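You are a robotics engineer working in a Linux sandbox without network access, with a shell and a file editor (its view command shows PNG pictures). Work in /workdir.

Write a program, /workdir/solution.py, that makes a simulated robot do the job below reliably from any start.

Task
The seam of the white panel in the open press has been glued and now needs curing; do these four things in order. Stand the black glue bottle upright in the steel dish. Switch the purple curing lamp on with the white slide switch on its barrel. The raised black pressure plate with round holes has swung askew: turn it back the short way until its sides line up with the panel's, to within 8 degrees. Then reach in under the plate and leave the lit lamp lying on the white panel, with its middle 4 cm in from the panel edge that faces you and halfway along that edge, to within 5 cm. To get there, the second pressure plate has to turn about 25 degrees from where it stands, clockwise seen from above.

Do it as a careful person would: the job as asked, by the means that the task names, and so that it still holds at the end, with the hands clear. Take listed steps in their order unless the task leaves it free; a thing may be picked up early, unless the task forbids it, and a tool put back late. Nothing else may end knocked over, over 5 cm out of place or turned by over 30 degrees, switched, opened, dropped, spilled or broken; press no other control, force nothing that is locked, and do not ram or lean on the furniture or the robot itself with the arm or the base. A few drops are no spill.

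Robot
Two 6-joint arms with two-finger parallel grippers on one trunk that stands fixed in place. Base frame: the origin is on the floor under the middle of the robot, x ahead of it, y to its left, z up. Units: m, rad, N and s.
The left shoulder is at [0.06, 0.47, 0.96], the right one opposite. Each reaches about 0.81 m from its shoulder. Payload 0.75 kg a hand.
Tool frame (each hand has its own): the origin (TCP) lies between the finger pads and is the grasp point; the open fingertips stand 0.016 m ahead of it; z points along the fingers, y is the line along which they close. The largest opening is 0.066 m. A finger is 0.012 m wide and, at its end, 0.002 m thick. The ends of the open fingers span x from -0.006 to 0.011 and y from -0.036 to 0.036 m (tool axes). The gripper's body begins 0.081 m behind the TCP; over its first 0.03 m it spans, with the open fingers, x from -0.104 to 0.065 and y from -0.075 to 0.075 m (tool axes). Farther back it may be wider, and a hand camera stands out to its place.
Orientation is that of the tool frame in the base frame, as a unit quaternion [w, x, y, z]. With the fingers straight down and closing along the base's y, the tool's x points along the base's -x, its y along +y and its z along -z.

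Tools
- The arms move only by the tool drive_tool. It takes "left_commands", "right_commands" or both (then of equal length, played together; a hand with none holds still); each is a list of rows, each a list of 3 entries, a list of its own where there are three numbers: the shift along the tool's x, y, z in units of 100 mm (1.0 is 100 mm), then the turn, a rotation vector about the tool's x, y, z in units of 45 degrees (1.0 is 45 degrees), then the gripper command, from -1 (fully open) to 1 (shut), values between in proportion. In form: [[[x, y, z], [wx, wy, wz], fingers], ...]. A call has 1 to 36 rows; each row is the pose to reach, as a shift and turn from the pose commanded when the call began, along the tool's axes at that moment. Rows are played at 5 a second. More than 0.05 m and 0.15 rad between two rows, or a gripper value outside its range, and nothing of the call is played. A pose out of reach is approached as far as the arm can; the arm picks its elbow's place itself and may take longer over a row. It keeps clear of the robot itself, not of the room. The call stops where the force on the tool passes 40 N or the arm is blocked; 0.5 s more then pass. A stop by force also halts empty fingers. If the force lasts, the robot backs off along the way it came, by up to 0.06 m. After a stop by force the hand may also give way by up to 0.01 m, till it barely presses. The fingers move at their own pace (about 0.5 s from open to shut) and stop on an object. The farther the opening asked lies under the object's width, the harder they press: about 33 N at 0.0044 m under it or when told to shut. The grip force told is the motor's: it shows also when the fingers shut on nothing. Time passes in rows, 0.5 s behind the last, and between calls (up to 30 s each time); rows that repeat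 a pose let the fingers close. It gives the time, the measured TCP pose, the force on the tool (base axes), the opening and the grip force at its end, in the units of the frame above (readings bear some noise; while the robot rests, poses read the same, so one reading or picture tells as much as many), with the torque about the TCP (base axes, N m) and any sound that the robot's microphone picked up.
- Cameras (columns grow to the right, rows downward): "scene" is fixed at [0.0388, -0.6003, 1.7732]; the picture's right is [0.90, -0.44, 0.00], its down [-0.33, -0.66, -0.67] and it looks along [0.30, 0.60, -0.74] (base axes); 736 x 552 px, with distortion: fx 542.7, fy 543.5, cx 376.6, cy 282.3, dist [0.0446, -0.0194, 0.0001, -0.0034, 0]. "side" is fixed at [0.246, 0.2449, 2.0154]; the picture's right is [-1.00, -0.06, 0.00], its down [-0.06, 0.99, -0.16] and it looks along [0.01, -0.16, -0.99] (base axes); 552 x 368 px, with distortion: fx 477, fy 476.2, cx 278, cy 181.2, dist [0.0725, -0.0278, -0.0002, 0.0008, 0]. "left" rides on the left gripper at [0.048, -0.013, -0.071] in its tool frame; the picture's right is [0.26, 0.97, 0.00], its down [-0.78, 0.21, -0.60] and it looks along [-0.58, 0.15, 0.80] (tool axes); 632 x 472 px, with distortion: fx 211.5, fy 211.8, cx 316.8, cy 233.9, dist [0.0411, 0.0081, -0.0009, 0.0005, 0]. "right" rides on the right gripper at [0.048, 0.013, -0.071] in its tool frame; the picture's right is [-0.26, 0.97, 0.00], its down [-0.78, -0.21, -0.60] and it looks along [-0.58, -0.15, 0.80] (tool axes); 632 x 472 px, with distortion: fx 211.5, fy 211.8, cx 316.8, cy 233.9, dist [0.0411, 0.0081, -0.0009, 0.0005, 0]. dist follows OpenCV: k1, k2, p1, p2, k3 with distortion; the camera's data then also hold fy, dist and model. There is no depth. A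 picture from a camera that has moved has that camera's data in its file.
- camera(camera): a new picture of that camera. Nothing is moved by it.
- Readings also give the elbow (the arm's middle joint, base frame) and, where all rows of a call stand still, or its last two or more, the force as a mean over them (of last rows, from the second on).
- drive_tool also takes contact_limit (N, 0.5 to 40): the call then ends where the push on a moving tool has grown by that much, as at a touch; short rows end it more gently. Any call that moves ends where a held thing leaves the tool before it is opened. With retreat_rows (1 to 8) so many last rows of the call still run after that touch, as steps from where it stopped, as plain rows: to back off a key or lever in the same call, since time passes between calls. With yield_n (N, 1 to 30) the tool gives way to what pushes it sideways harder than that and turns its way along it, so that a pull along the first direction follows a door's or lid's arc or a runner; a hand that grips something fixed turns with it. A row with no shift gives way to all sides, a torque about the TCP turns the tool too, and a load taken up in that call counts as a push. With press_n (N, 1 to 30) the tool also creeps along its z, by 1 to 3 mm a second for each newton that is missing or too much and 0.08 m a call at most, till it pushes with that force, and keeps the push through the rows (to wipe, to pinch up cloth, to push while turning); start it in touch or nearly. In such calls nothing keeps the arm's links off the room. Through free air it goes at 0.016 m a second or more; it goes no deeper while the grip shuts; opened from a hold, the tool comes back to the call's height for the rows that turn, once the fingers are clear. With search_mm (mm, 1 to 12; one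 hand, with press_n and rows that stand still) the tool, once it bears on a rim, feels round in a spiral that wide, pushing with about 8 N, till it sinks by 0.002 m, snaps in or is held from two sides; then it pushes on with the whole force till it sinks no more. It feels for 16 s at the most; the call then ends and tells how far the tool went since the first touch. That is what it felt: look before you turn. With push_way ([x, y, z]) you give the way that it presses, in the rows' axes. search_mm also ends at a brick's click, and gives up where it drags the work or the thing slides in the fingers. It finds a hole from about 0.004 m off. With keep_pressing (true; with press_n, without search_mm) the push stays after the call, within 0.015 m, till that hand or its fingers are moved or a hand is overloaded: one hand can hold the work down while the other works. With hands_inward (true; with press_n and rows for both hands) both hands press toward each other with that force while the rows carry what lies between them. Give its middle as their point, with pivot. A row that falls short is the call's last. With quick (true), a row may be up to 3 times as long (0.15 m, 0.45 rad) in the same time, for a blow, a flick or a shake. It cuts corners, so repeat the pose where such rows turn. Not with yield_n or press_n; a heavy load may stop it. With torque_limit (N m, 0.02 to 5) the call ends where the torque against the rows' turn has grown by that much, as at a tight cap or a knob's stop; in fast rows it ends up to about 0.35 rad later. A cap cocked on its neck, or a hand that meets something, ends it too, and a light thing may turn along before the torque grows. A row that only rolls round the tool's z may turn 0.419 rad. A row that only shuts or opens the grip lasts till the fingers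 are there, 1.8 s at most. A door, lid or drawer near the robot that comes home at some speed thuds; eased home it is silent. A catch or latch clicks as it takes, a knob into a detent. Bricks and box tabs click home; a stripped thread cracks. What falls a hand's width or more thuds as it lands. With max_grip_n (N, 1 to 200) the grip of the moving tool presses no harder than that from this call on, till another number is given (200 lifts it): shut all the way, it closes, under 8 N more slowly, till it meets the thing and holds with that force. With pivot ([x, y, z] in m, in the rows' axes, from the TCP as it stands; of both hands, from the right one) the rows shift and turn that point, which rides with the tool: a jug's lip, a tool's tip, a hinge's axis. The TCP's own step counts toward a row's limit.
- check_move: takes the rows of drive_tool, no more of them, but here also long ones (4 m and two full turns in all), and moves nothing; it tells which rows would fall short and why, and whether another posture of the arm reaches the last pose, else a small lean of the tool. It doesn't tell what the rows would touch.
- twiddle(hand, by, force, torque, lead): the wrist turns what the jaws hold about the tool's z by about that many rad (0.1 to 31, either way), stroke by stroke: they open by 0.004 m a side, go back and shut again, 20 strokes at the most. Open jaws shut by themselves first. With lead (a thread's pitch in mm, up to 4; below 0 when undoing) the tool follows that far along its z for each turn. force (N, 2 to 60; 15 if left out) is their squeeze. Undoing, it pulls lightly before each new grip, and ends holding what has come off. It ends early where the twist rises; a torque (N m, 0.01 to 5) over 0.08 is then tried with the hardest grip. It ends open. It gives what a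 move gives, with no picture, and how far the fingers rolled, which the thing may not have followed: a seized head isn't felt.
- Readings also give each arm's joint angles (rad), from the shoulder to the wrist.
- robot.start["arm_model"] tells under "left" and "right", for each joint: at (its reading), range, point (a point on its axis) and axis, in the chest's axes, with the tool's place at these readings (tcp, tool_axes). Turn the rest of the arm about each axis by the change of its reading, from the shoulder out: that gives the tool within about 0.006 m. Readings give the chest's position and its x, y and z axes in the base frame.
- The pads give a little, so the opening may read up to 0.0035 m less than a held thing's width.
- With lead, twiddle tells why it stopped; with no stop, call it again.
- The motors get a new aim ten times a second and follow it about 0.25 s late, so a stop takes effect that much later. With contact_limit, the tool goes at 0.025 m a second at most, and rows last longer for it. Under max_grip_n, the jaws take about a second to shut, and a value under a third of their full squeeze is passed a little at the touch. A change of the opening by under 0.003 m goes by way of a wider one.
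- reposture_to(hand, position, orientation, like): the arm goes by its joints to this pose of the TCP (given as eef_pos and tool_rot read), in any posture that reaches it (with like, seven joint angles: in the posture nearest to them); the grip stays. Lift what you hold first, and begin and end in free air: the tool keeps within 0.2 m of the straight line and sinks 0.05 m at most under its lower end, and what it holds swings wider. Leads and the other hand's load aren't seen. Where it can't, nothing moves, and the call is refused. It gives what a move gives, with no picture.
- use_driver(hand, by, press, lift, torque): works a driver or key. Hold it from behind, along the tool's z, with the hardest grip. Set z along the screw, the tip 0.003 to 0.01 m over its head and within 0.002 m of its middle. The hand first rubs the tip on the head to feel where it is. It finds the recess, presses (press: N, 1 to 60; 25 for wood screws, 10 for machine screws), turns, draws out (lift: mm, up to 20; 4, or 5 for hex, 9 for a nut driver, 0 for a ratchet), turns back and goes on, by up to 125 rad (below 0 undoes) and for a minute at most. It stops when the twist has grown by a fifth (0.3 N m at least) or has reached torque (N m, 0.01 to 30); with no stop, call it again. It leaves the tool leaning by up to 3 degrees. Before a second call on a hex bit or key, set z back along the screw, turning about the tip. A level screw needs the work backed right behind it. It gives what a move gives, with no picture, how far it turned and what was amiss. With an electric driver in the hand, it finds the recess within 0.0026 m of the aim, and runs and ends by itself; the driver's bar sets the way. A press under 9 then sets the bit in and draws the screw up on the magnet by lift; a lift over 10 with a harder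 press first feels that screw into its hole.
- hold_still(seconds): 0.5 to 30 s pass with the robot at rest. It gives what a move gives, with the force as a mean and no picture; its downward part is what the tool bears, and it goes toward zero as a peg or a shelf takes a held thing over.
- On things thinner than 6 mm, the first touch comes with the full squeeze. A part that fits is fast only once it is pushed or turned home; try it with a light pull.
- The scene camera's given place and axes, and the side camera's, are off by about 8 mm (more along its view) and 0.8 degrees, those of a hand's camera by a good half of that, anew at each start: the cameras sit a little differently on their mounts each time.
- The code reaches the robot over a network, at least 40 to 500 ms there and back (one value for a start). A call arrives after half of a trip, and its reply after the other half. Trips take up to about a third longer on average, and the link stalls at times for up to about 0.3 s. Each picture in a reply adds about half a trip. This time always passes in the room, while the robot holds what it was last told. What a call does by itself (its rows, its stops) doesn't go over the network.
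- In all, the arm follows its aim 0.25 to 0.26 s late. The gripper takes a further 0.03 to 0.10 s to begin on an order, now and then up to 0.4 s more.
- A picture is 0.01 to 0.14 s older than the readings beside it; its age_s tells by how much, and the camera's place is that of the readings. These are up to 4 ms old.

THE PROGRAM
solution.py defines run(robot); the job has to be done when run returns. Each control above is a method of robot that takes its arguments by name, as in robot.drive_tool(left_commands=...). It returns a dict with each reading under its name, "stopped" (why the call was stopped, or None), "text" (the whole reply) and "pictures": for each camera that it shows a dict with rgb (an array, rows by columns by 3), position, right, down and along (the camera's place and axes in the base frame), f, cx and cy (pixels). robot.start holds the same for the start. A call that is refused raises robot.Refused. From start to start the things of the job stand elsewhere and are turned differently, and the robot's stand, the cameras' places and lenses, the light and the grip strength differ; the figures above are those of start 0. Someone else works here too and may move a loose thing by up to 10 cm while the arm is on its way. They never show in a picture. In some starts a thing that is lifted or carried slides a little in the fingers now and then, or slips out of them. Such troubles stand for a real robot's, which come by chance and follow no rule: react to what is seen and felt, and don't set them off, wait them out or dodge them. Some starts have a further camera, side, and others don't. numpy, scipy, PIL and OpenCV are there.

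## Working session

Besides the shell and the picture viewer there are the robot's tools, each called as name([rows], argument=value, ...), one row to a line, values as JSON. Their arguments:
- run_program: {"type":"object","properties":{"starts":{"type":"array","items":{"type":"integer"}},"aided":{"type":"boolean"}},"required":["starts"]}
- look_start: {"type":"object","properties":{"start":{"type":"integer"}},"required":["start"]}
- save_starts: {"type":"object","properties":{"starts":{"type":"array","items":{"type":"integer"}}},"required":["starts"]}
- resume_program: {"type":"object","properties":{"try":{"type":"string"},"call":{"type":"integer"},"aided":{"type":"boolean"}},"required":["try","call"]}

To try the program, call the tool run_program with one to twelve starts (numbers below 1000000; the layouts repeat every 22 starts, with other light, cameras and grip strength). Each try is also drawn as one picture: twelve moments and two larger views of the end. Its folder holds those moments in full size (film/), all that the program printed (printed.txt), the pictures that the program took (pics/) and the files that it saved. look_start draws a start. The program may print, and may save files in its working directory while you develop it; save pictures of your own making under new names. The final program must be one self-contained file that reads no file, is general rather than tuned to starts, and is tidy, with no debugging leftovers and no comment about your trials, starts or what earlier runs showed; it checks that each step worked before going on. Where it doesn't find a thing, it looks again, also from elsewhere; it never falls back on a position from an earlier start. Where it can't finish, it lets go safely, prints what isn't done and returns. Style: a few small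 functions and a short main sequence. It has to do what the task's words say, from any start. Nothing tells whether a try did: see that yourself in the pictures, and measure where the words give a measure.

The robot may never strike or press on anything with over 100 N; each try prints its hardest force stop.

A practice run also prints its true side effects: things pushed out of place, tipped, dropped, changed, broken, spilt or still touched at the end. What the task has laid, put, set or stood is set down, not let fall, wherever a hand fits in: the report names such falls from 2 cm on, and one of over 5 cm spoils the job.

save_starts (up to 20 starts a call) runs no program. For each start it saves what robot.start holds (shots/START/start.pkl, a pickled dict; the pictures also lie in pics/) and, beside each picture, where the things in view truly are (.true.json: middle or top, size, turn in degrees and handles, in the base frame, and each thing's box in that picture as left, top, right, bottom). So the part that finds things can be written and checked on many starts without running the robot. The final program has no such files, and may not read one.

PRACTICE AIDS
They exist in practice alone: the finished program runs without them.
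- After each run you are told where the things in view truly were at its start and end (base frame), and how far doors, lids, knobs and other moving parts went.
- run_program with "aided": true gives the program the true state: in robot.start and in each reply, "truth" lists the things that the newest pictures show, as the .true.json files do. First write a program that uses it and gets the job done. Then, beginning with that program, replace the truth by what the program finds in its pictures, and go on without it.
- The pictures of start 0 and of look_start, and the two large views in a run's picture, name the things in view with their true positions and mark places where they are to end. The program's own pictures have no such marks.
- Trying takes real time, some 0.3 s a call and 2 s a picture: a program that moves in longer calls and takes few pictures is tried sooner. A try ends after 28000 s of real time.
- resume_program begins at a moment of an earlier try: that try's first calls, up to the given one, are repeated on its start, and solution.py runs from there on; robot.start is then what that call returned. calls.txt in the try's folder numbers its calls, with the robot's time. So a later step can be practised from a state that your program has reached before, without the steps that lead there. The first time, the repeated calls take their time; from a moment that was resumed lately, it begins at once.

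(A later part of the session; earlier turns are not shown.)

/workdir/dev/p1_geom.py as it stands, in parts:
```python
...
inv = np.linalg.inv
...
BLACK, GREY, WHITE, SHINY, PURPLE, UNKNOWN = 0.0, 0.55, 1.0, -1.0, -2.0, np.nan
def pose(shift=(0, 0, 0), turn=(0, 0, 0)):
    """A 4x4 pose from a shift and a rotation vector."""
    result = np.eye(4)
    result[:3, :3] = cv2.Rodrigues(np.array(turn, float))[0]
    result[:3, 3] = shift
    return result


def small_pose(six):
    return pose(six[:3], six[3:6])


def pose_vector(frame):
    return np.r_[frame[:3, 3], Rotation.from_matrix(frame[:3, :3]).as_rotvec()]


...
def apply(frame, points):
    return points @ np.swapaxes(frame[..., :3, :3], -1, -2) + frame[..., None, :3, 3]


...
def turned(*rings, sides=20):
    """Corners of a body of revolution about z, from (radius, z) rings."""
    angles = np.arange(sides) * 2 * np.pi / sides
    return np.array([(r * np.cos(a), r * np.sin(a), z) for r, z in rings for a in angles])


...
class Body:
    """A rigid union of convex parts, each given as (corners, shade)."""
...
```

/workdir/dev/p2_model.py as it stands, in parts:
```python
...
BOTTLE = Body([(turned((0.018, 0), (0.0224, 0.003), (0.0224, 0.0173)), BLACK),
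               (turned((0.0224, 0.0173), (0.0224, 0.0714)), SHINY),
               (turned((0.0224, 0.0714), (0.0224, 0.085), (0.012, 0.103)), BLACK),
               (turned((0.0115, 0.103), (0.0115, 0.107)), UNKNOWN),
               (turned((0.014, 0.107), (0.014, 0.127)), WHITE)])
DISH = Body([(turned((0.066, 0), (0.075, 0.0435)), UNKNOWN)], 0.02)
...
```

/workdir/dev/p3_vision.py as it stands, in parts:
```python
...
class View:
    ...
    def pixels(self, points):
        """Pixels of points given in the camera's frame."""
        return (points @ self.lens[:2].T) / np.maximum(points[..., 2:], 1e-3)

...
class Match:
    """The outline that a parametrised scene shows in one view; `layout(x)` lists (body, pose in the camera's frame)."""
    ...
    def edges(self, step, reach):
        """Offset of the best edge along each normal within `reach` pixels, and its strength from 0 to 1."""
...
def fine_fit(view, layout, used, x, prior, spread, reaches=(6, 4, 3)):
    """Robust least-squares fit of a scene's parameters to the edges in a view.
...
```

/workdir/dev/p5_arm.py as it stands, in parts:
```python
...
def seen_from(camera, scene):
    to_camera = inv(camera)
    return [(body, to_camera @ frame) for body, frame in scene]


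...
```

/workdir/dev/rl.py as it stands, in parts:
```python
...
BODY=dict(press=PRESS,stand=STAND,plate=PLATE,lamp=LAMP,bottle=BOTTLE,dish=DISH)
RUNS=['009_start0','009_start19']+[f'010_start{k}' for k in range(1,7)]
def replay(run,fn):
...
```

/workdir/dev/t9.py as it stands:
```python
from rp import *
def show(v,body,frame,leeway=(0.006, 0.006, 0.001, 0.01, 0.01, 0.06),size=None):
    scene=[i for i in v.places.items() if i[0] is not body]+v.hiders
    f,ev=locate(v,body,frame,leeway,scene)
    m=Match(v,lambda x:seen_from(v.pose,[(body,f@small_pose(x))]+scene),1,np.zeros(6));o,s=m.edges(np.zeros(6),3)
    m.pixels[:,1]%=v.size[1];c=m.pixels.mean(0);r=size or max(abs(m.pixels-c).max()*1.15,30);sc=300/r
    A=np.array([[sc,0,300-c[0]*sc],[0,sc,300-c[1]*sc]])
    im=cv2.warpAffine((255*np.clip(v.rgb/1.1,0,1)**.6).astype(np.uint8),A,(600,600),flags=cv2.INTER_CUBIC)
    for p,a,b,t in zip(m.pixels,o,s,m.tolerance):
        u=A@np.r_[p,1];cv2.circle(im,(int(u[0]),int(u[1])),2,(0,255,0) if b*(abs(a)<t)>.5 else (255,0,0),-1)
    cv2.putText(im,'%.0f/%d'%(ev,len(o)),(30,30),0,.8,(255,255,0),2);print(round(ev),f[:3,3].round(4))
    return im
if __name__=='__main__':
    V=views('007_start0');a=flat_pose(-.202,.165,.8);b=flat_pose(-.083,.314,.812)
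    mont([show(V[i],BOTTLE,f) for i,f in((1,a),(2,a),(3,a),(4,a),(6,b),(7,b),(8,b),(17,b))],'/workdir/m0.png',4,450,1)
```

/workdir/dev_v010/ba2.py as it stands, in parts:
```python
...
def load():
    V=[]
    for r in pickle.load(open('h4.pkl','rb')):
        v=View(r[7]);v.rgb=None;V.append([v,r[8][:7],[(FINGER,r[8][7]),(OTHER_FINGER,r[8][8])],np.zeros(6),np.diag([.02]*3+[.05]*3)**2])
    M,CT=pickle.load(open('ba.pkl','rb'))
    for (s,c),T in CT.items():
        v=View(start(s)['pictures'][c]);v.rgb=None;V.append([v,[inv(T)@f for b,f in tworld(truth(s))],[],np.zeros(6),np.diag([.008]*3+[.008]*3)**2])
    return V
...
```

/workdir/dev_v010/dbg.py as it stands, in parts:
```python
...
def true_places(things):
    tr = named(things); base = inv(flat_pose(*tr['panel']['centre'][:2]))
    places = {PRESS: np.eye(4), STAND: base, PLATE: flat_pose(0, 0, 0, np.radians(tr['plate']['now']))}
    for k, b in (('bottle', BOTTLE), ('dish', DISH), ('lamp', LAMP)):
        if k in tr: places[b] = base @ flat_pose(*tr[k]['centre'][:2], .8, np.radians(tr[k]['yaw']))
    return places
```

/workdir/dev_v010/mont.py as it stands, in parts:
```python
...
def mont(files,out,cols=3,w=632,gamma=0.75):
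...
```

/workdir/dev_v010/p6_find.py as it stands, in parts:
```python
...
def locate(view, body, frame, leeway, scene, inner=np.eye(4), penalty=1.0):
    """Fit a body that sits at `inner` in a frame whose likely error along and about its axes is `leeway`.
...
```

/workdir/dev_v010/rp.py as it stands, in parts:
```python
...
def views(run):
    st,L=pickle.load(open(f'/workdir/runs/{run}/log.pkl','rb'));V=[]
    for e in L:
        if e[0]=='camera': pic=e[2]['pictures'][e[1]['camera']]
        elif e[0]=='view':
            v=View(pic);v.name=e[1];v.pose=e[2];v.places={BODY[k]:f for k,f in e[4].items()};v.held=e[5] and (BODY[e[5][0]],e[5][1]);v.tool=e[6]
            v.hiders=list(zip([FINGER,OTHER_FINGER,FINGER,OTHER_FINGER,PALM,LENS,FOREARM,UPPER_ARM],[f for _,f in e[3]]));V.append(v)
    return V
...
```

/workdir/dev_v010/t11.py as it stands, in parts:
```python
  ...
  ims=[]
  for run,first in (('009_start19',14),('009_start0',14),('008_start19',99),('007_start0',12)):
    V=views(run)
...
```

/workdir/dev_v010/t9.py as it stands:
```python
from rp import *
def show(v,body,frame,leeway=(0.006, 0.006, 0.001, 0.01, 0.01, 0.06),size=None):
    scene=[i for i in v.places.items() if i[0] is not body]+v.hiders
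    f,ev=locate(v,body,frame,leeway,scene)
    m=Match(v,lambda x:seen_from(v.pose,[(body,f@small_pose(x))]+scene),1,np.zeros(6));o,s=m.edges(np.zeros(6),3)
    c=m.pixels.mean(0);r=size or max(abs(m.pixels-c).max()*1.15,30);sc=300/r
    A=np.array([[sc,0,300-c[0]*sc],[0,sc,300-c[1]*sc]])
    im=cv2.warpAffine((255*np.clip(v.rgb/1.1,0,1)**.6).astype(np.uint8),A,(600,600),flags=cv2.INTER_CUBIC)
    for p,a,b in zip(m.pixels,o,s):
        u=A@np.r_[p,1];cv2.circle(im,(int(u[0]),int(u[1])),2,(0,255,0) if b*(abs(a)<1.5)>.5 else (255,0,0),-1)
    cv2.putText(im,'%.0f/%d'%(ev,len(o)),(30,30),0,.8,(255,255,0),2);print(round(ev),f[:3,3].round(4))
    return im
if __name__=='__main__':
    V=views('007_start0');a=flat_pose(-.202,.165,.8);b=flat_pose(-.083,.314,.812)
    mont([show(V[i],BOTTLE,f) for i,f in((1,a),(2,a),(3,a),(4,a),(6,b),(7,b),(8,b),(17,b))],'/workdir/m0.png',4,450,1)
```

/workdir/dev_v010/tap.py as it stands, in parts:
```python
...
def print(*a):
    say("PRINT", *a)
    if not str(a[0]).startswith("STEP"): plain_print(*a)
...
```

View /workdir/m0.png

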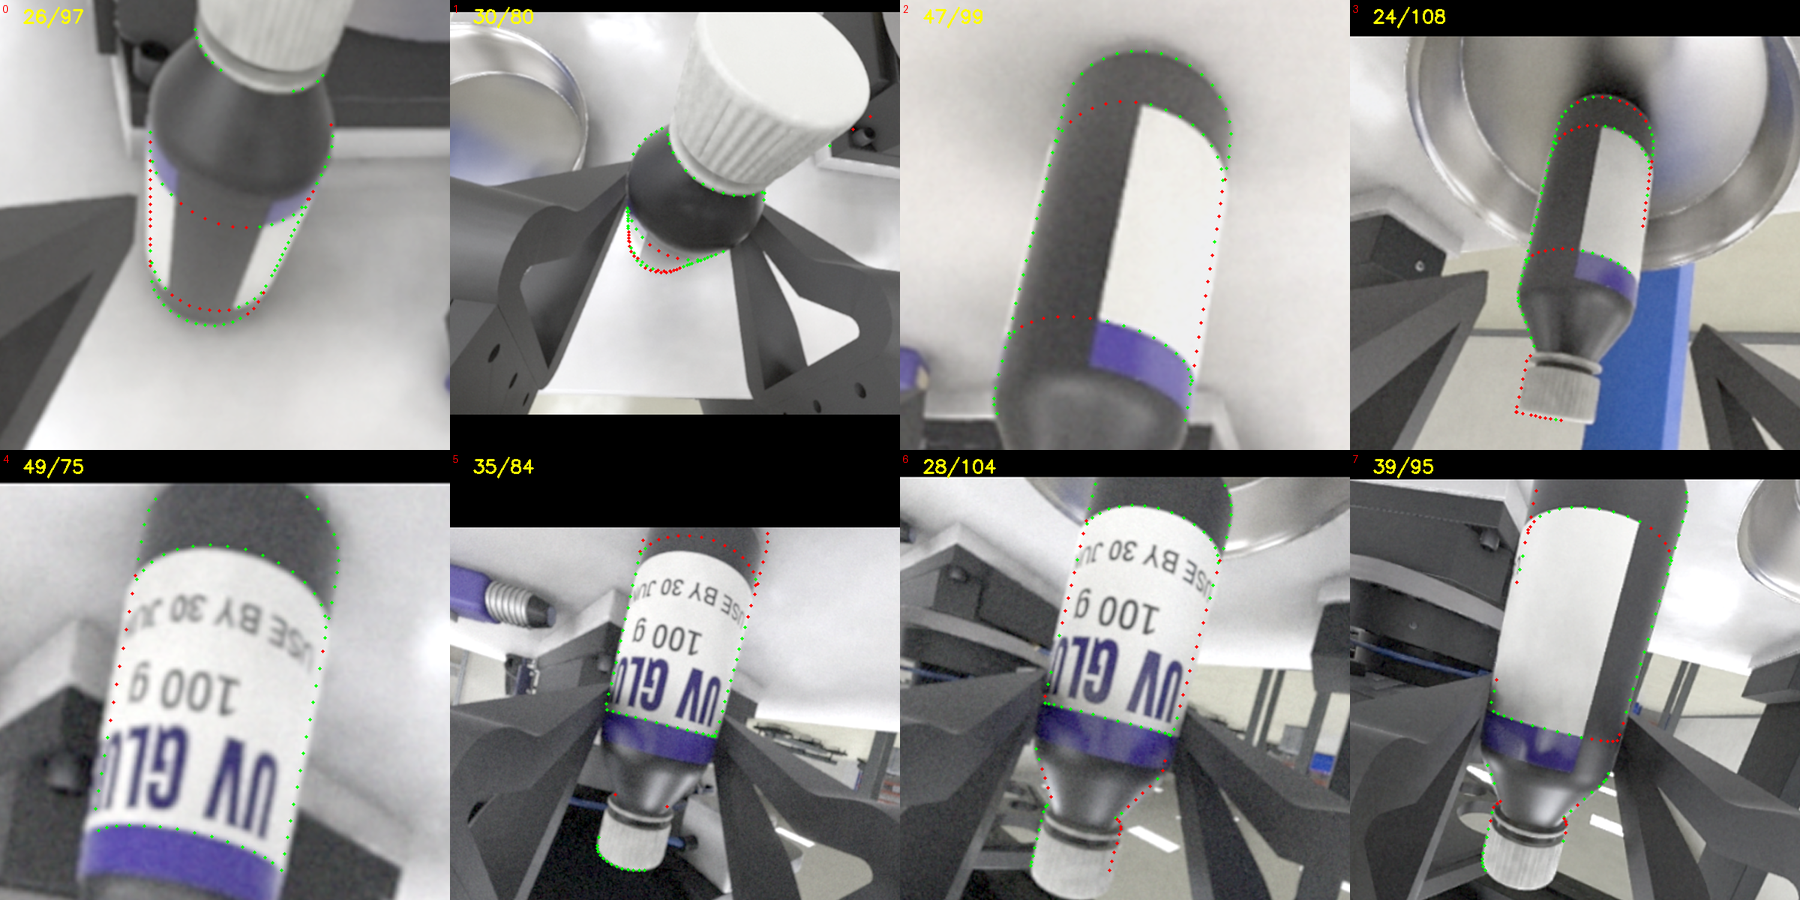

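```bash
cd /workdir/dev; export OMP_NUM_THREADS=1 OPENBLAS_NUM_THREADS=1; python3 -c "
import json
for t in json.load(open('/workdir/shots/5/pics/000_scene.true.json'))['things']:
    if t['name'].endswith(('bottle','dish','lamp')): print(t)
"
cat > /tmp/a.py <<'E'
import sys;sys.path.insert(0,'/workdir/dev')
from rp import *
out=[]
def tru(s): return true_places(json.load(open(f'/workdir/shots/{s}/pics/000_scene.true.json'))['things'])
for run,i in (('010_start6',5),('010_start2',4),('010_start5',4)):
    v=views(run)[i];f=v.held[1];s=inv(v.pose)@f
    im=cv2.resize((255*np.clip(v.rgb/1.1,0,1)**.6).astype(np.uint8),None,fx=3,fy=3,interpolation=cv2.INTER_CUBIC)
    to=inv(s)[:3,3]-BOTTLE.points;rim=(BOTTLE.normals_a*to).sum(1)*(BOTTLE.normals_b*to).sum(1)<0
    for u in (v.pixels(apply(s,BOTTLE.points[rim]))+.5)*3-.5:
        if abs(u).max()<5000: cv2.circle(im,(int(u[0]),int(u[1])),2,(255,0,0),-1)
    out.append(im[:1250,600:1300]);print(pose_vector(inv(v.tool)@f).round(3))
mont(out,'/workdir/m0.png',3,600,1)
E
python3 /tmp/a.py
```

```text
{'name': 'glue bottle', 'centre': [0.271, 0.14, 0.861], 'size': [0.046, 0.046, 0.123], 'yaw': 99.0, 'tilt': 0, 'foot_top_z': [0.8, 0.923], 'box': [373, 294, 394, 330]}
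{'name': 'kitting dish', 'centre': [0.401, 0.392, 0.821], 'size': [0.15, 0.146, 0.042], 'yaw': -88.0, 'tilt': 0, 'foot_top_z': [0.8, 0.842], 'box': [413, 206, 473, 256]}
{'name': 'curing lamp', 'centre': [0.358, -0.092, 0.813], 'size': [0.158, 0.026, 0.026], 'yaw': -108.0, 'tilt': 0, 'foot_top_z': [0.8, 0.826], 'box': [400, 388, 435, 450]}
[ 0.063  0.     0.039 -1.096 -1.899  0.608]
[ 0.067  0.     0.038 -0.353 -2.001  0.22 ]
[ 0.05  -0.     0.055 -0.627 -2.34   0.241]
```

View /workdir/m0.png

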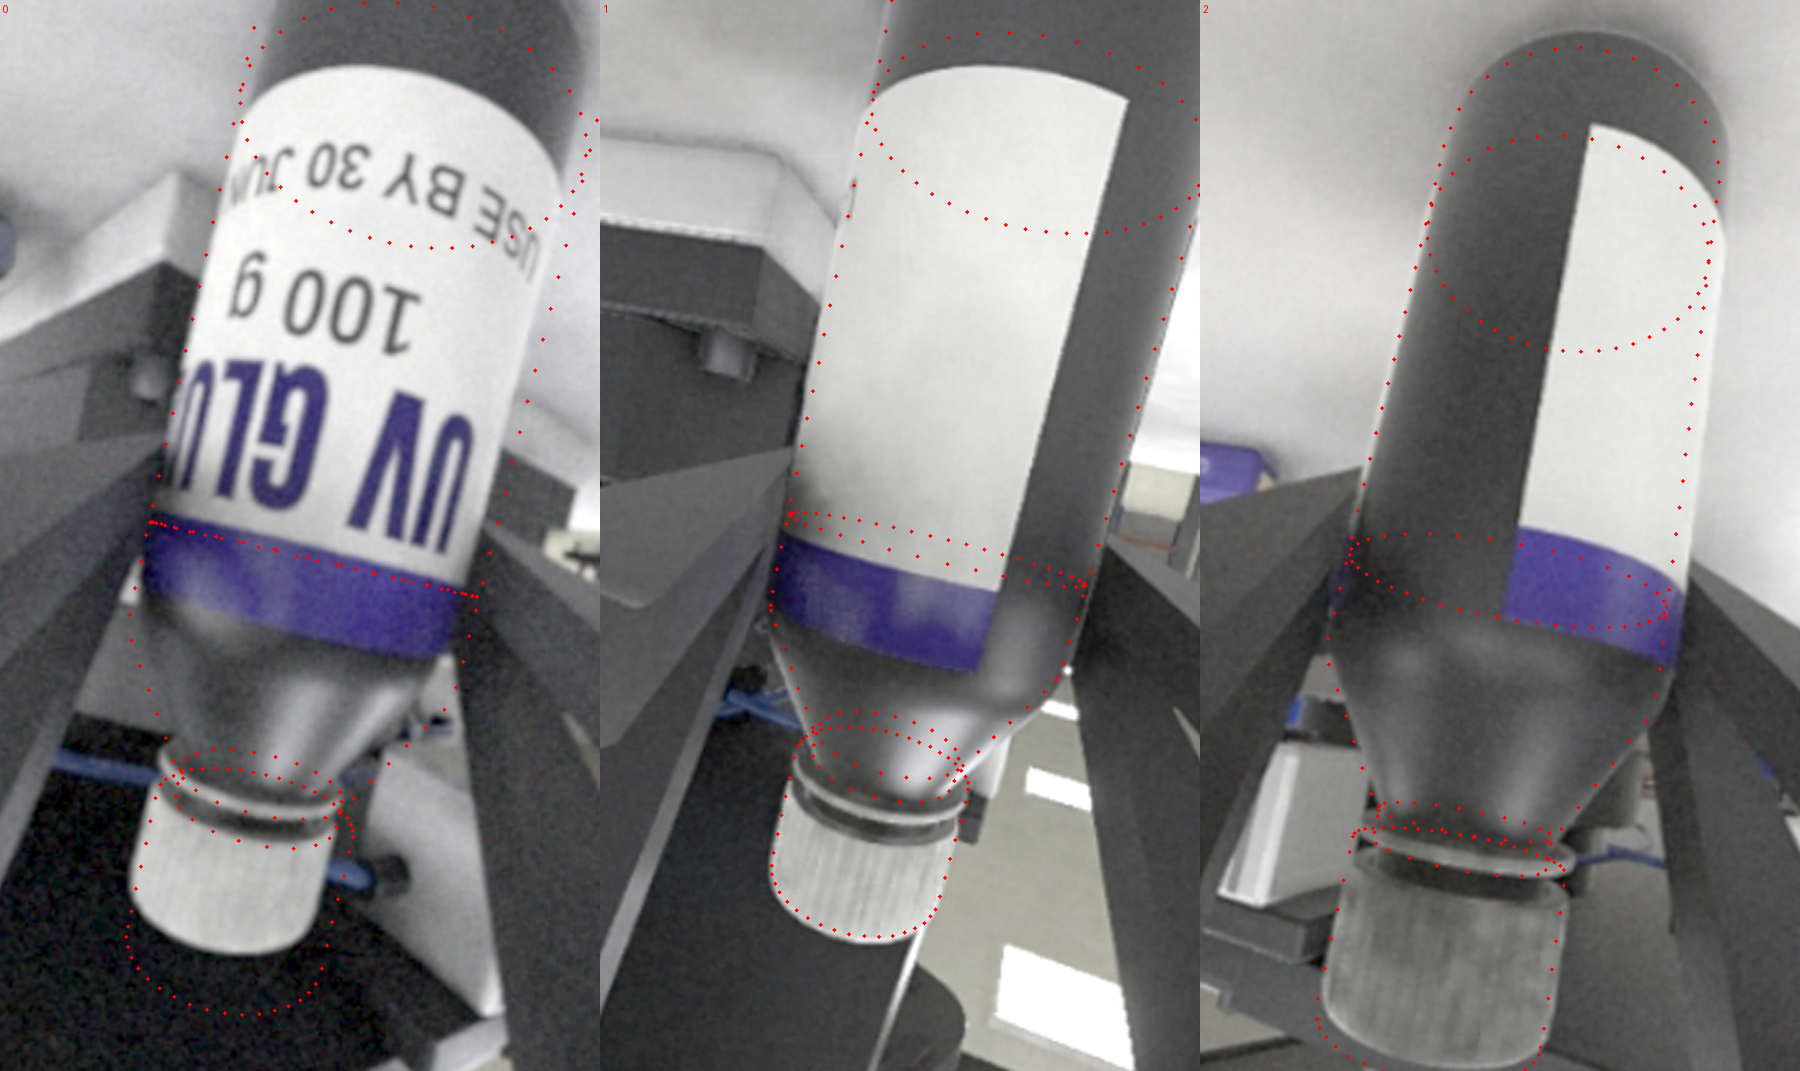

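```bash
cd /workdir/dev; export OMP_NUM_THREADS=1 OPENBLAS_NUM_THREADS=1; cat > bfit.py <<'E'
from t9 import *
RUNS=['007_start0','008_start19','009_start0','009_start19']+[f'010_start{k}' for k in range(1,7)]
def body(p):
    R,z0,z1,z2,r3,z3,r4,z4,rc,z5,rb,zb,rt=p
    return Body([(turned((rb,0),(R,zb),(R,z0),sides=24),BLACK),(turned((R,z0),(R,z1),sides=24),SHINY),(turned((R,z1),(R,z2),(r3,z3),(r4,z4),sides=24),BLACK),
      (turned((rc,z4),(rc,z5)),UNKNOWN),(turned((rc,z5),(rc,.121),(rt,.123)),WHITE)],.003)
P=np.array([.023,.0165,.0705,.081,.02,.088,.012,.1005,.0135,.106,.02,.003,.012])
N='R z0 z1 z2 r3 z3 r4 z4 rc z5 rb zb rt'.split()
D=[]
for run in RUNS:
    for i,v in enumerate(views(run)[:12]):
        f=v.held[1] if v.held and v.held[0] is BOTTLE else v.places.get(BOTTLE)
        if f is None or f[2,2]<.9 or np.linalg.norm((f-v.pose)[:3,3])>.27: continue
        sc=[x for x in v.places.items() if x[0] not in(BOTTLE,DISH)]+v.hiders;B=body(P)
        f,ev=max((locate(v,B,f@pose(s),(.004,.004,.003,.02,.02,.04),sc,penalty=.3) for s in np.random.default_rng(0).normal(size=(5,3))*.003),key=lambda r:r[1])
        if ev>40: D.append([v,f,sc,run,i])
print(len(D))
def score(p,refit):
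    B=body(p);tot=0
    for d in D:
        v,f,sc=d[:3];o=seen_from(v.pose,sc);s=inv(v.pose)@f
        lay=lambda x:[(B,s@small_pose(x))]+o
        x=fine_fit(v,lay,1,np.zeros(6),np.zeros(6),np.diag([.002,.002,.002,.02,.02,.02])**2,(4,))[0]
        if refit: d[1]=f@small_pose(x)
        off,st=Match(v,lay,1,x).edges(np.zeros(6),4);tot+=(st*np.exp(-.5*(off/1)**2)).mean()
    return tot/len(D)
best=score(P,1);best=score(P,0);print(best)
for step in (.0012,.0006,.0003):
    for k in range(1,len(P)):
        for sg in (1,-1):
            imp=False
            while True:
                q=P.copy();q[k]+=sg*step
                s=score(q,0) if q[k]*P[k]>0 else 0
                if s>best+.001: P,best,imp=q,s,True
                else: break
            if imp: break
    score(P,1);best=score(P,0);print(round(best,3),dict(zip(N,P.round(4).tolist())),flush=True)
B=body(P);out=[]
for d in D[::len(D)//12][:12]:
    d[0].places.pop(DISH,0);d[0].places.pop(BOTTLE,0);out.append(show(d[0],B,d[1],(.001,.001,.001,.005,.005,.01)))
mont(out,'/workdir/m0.png',4,400,1)
E
time python3 bfit.py | head -5
```

```text
53
0.6206400038040983
0.644 {'R': 0.023, 'z0': 0.0177, 'z1': 0.0705, 'z2': 0.0798, 'r3': 0.02, 'z3': 0.088, 'r4': 0.012, 'z4': 0.1005, 'rc': 0.0135, 'z5': 0.106, 'rb': 0.02, 'zb': 0.003, 'rt': 0.012}
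0.651 {'R': 0.023, 'z0': 0.0177, 'z1': 0.0705, 'z2': 0.0798, 'r3': 0.02, 'z3': 0.0874, 'r4': 0.012, 'z4': 0.1005, 'rc': 0.0135, 'z5': 0.106, 'rb': 0.02, 'zb': 0.003, 'rt': 0.0132}
0.656 {'R': 0.023, 'z0': 0.0177, 'z1': 0.0705, 'z2': 0.0798, 'r3': 0.02, 'z3': 0.0874, 'r4': 0.012, 'z4': 0.1005, 'rc': 0.0138, 'z5': 0.106, 'rb': 0.02, 'zb': 0.003, 'rt': 0.0132}Exception ignored on flushing sys.stdout:
BrokenPipeError: [Errno 32] Broken pipe

real	1m11.691s
user	1m9.655s
sys	0m2.287s
```

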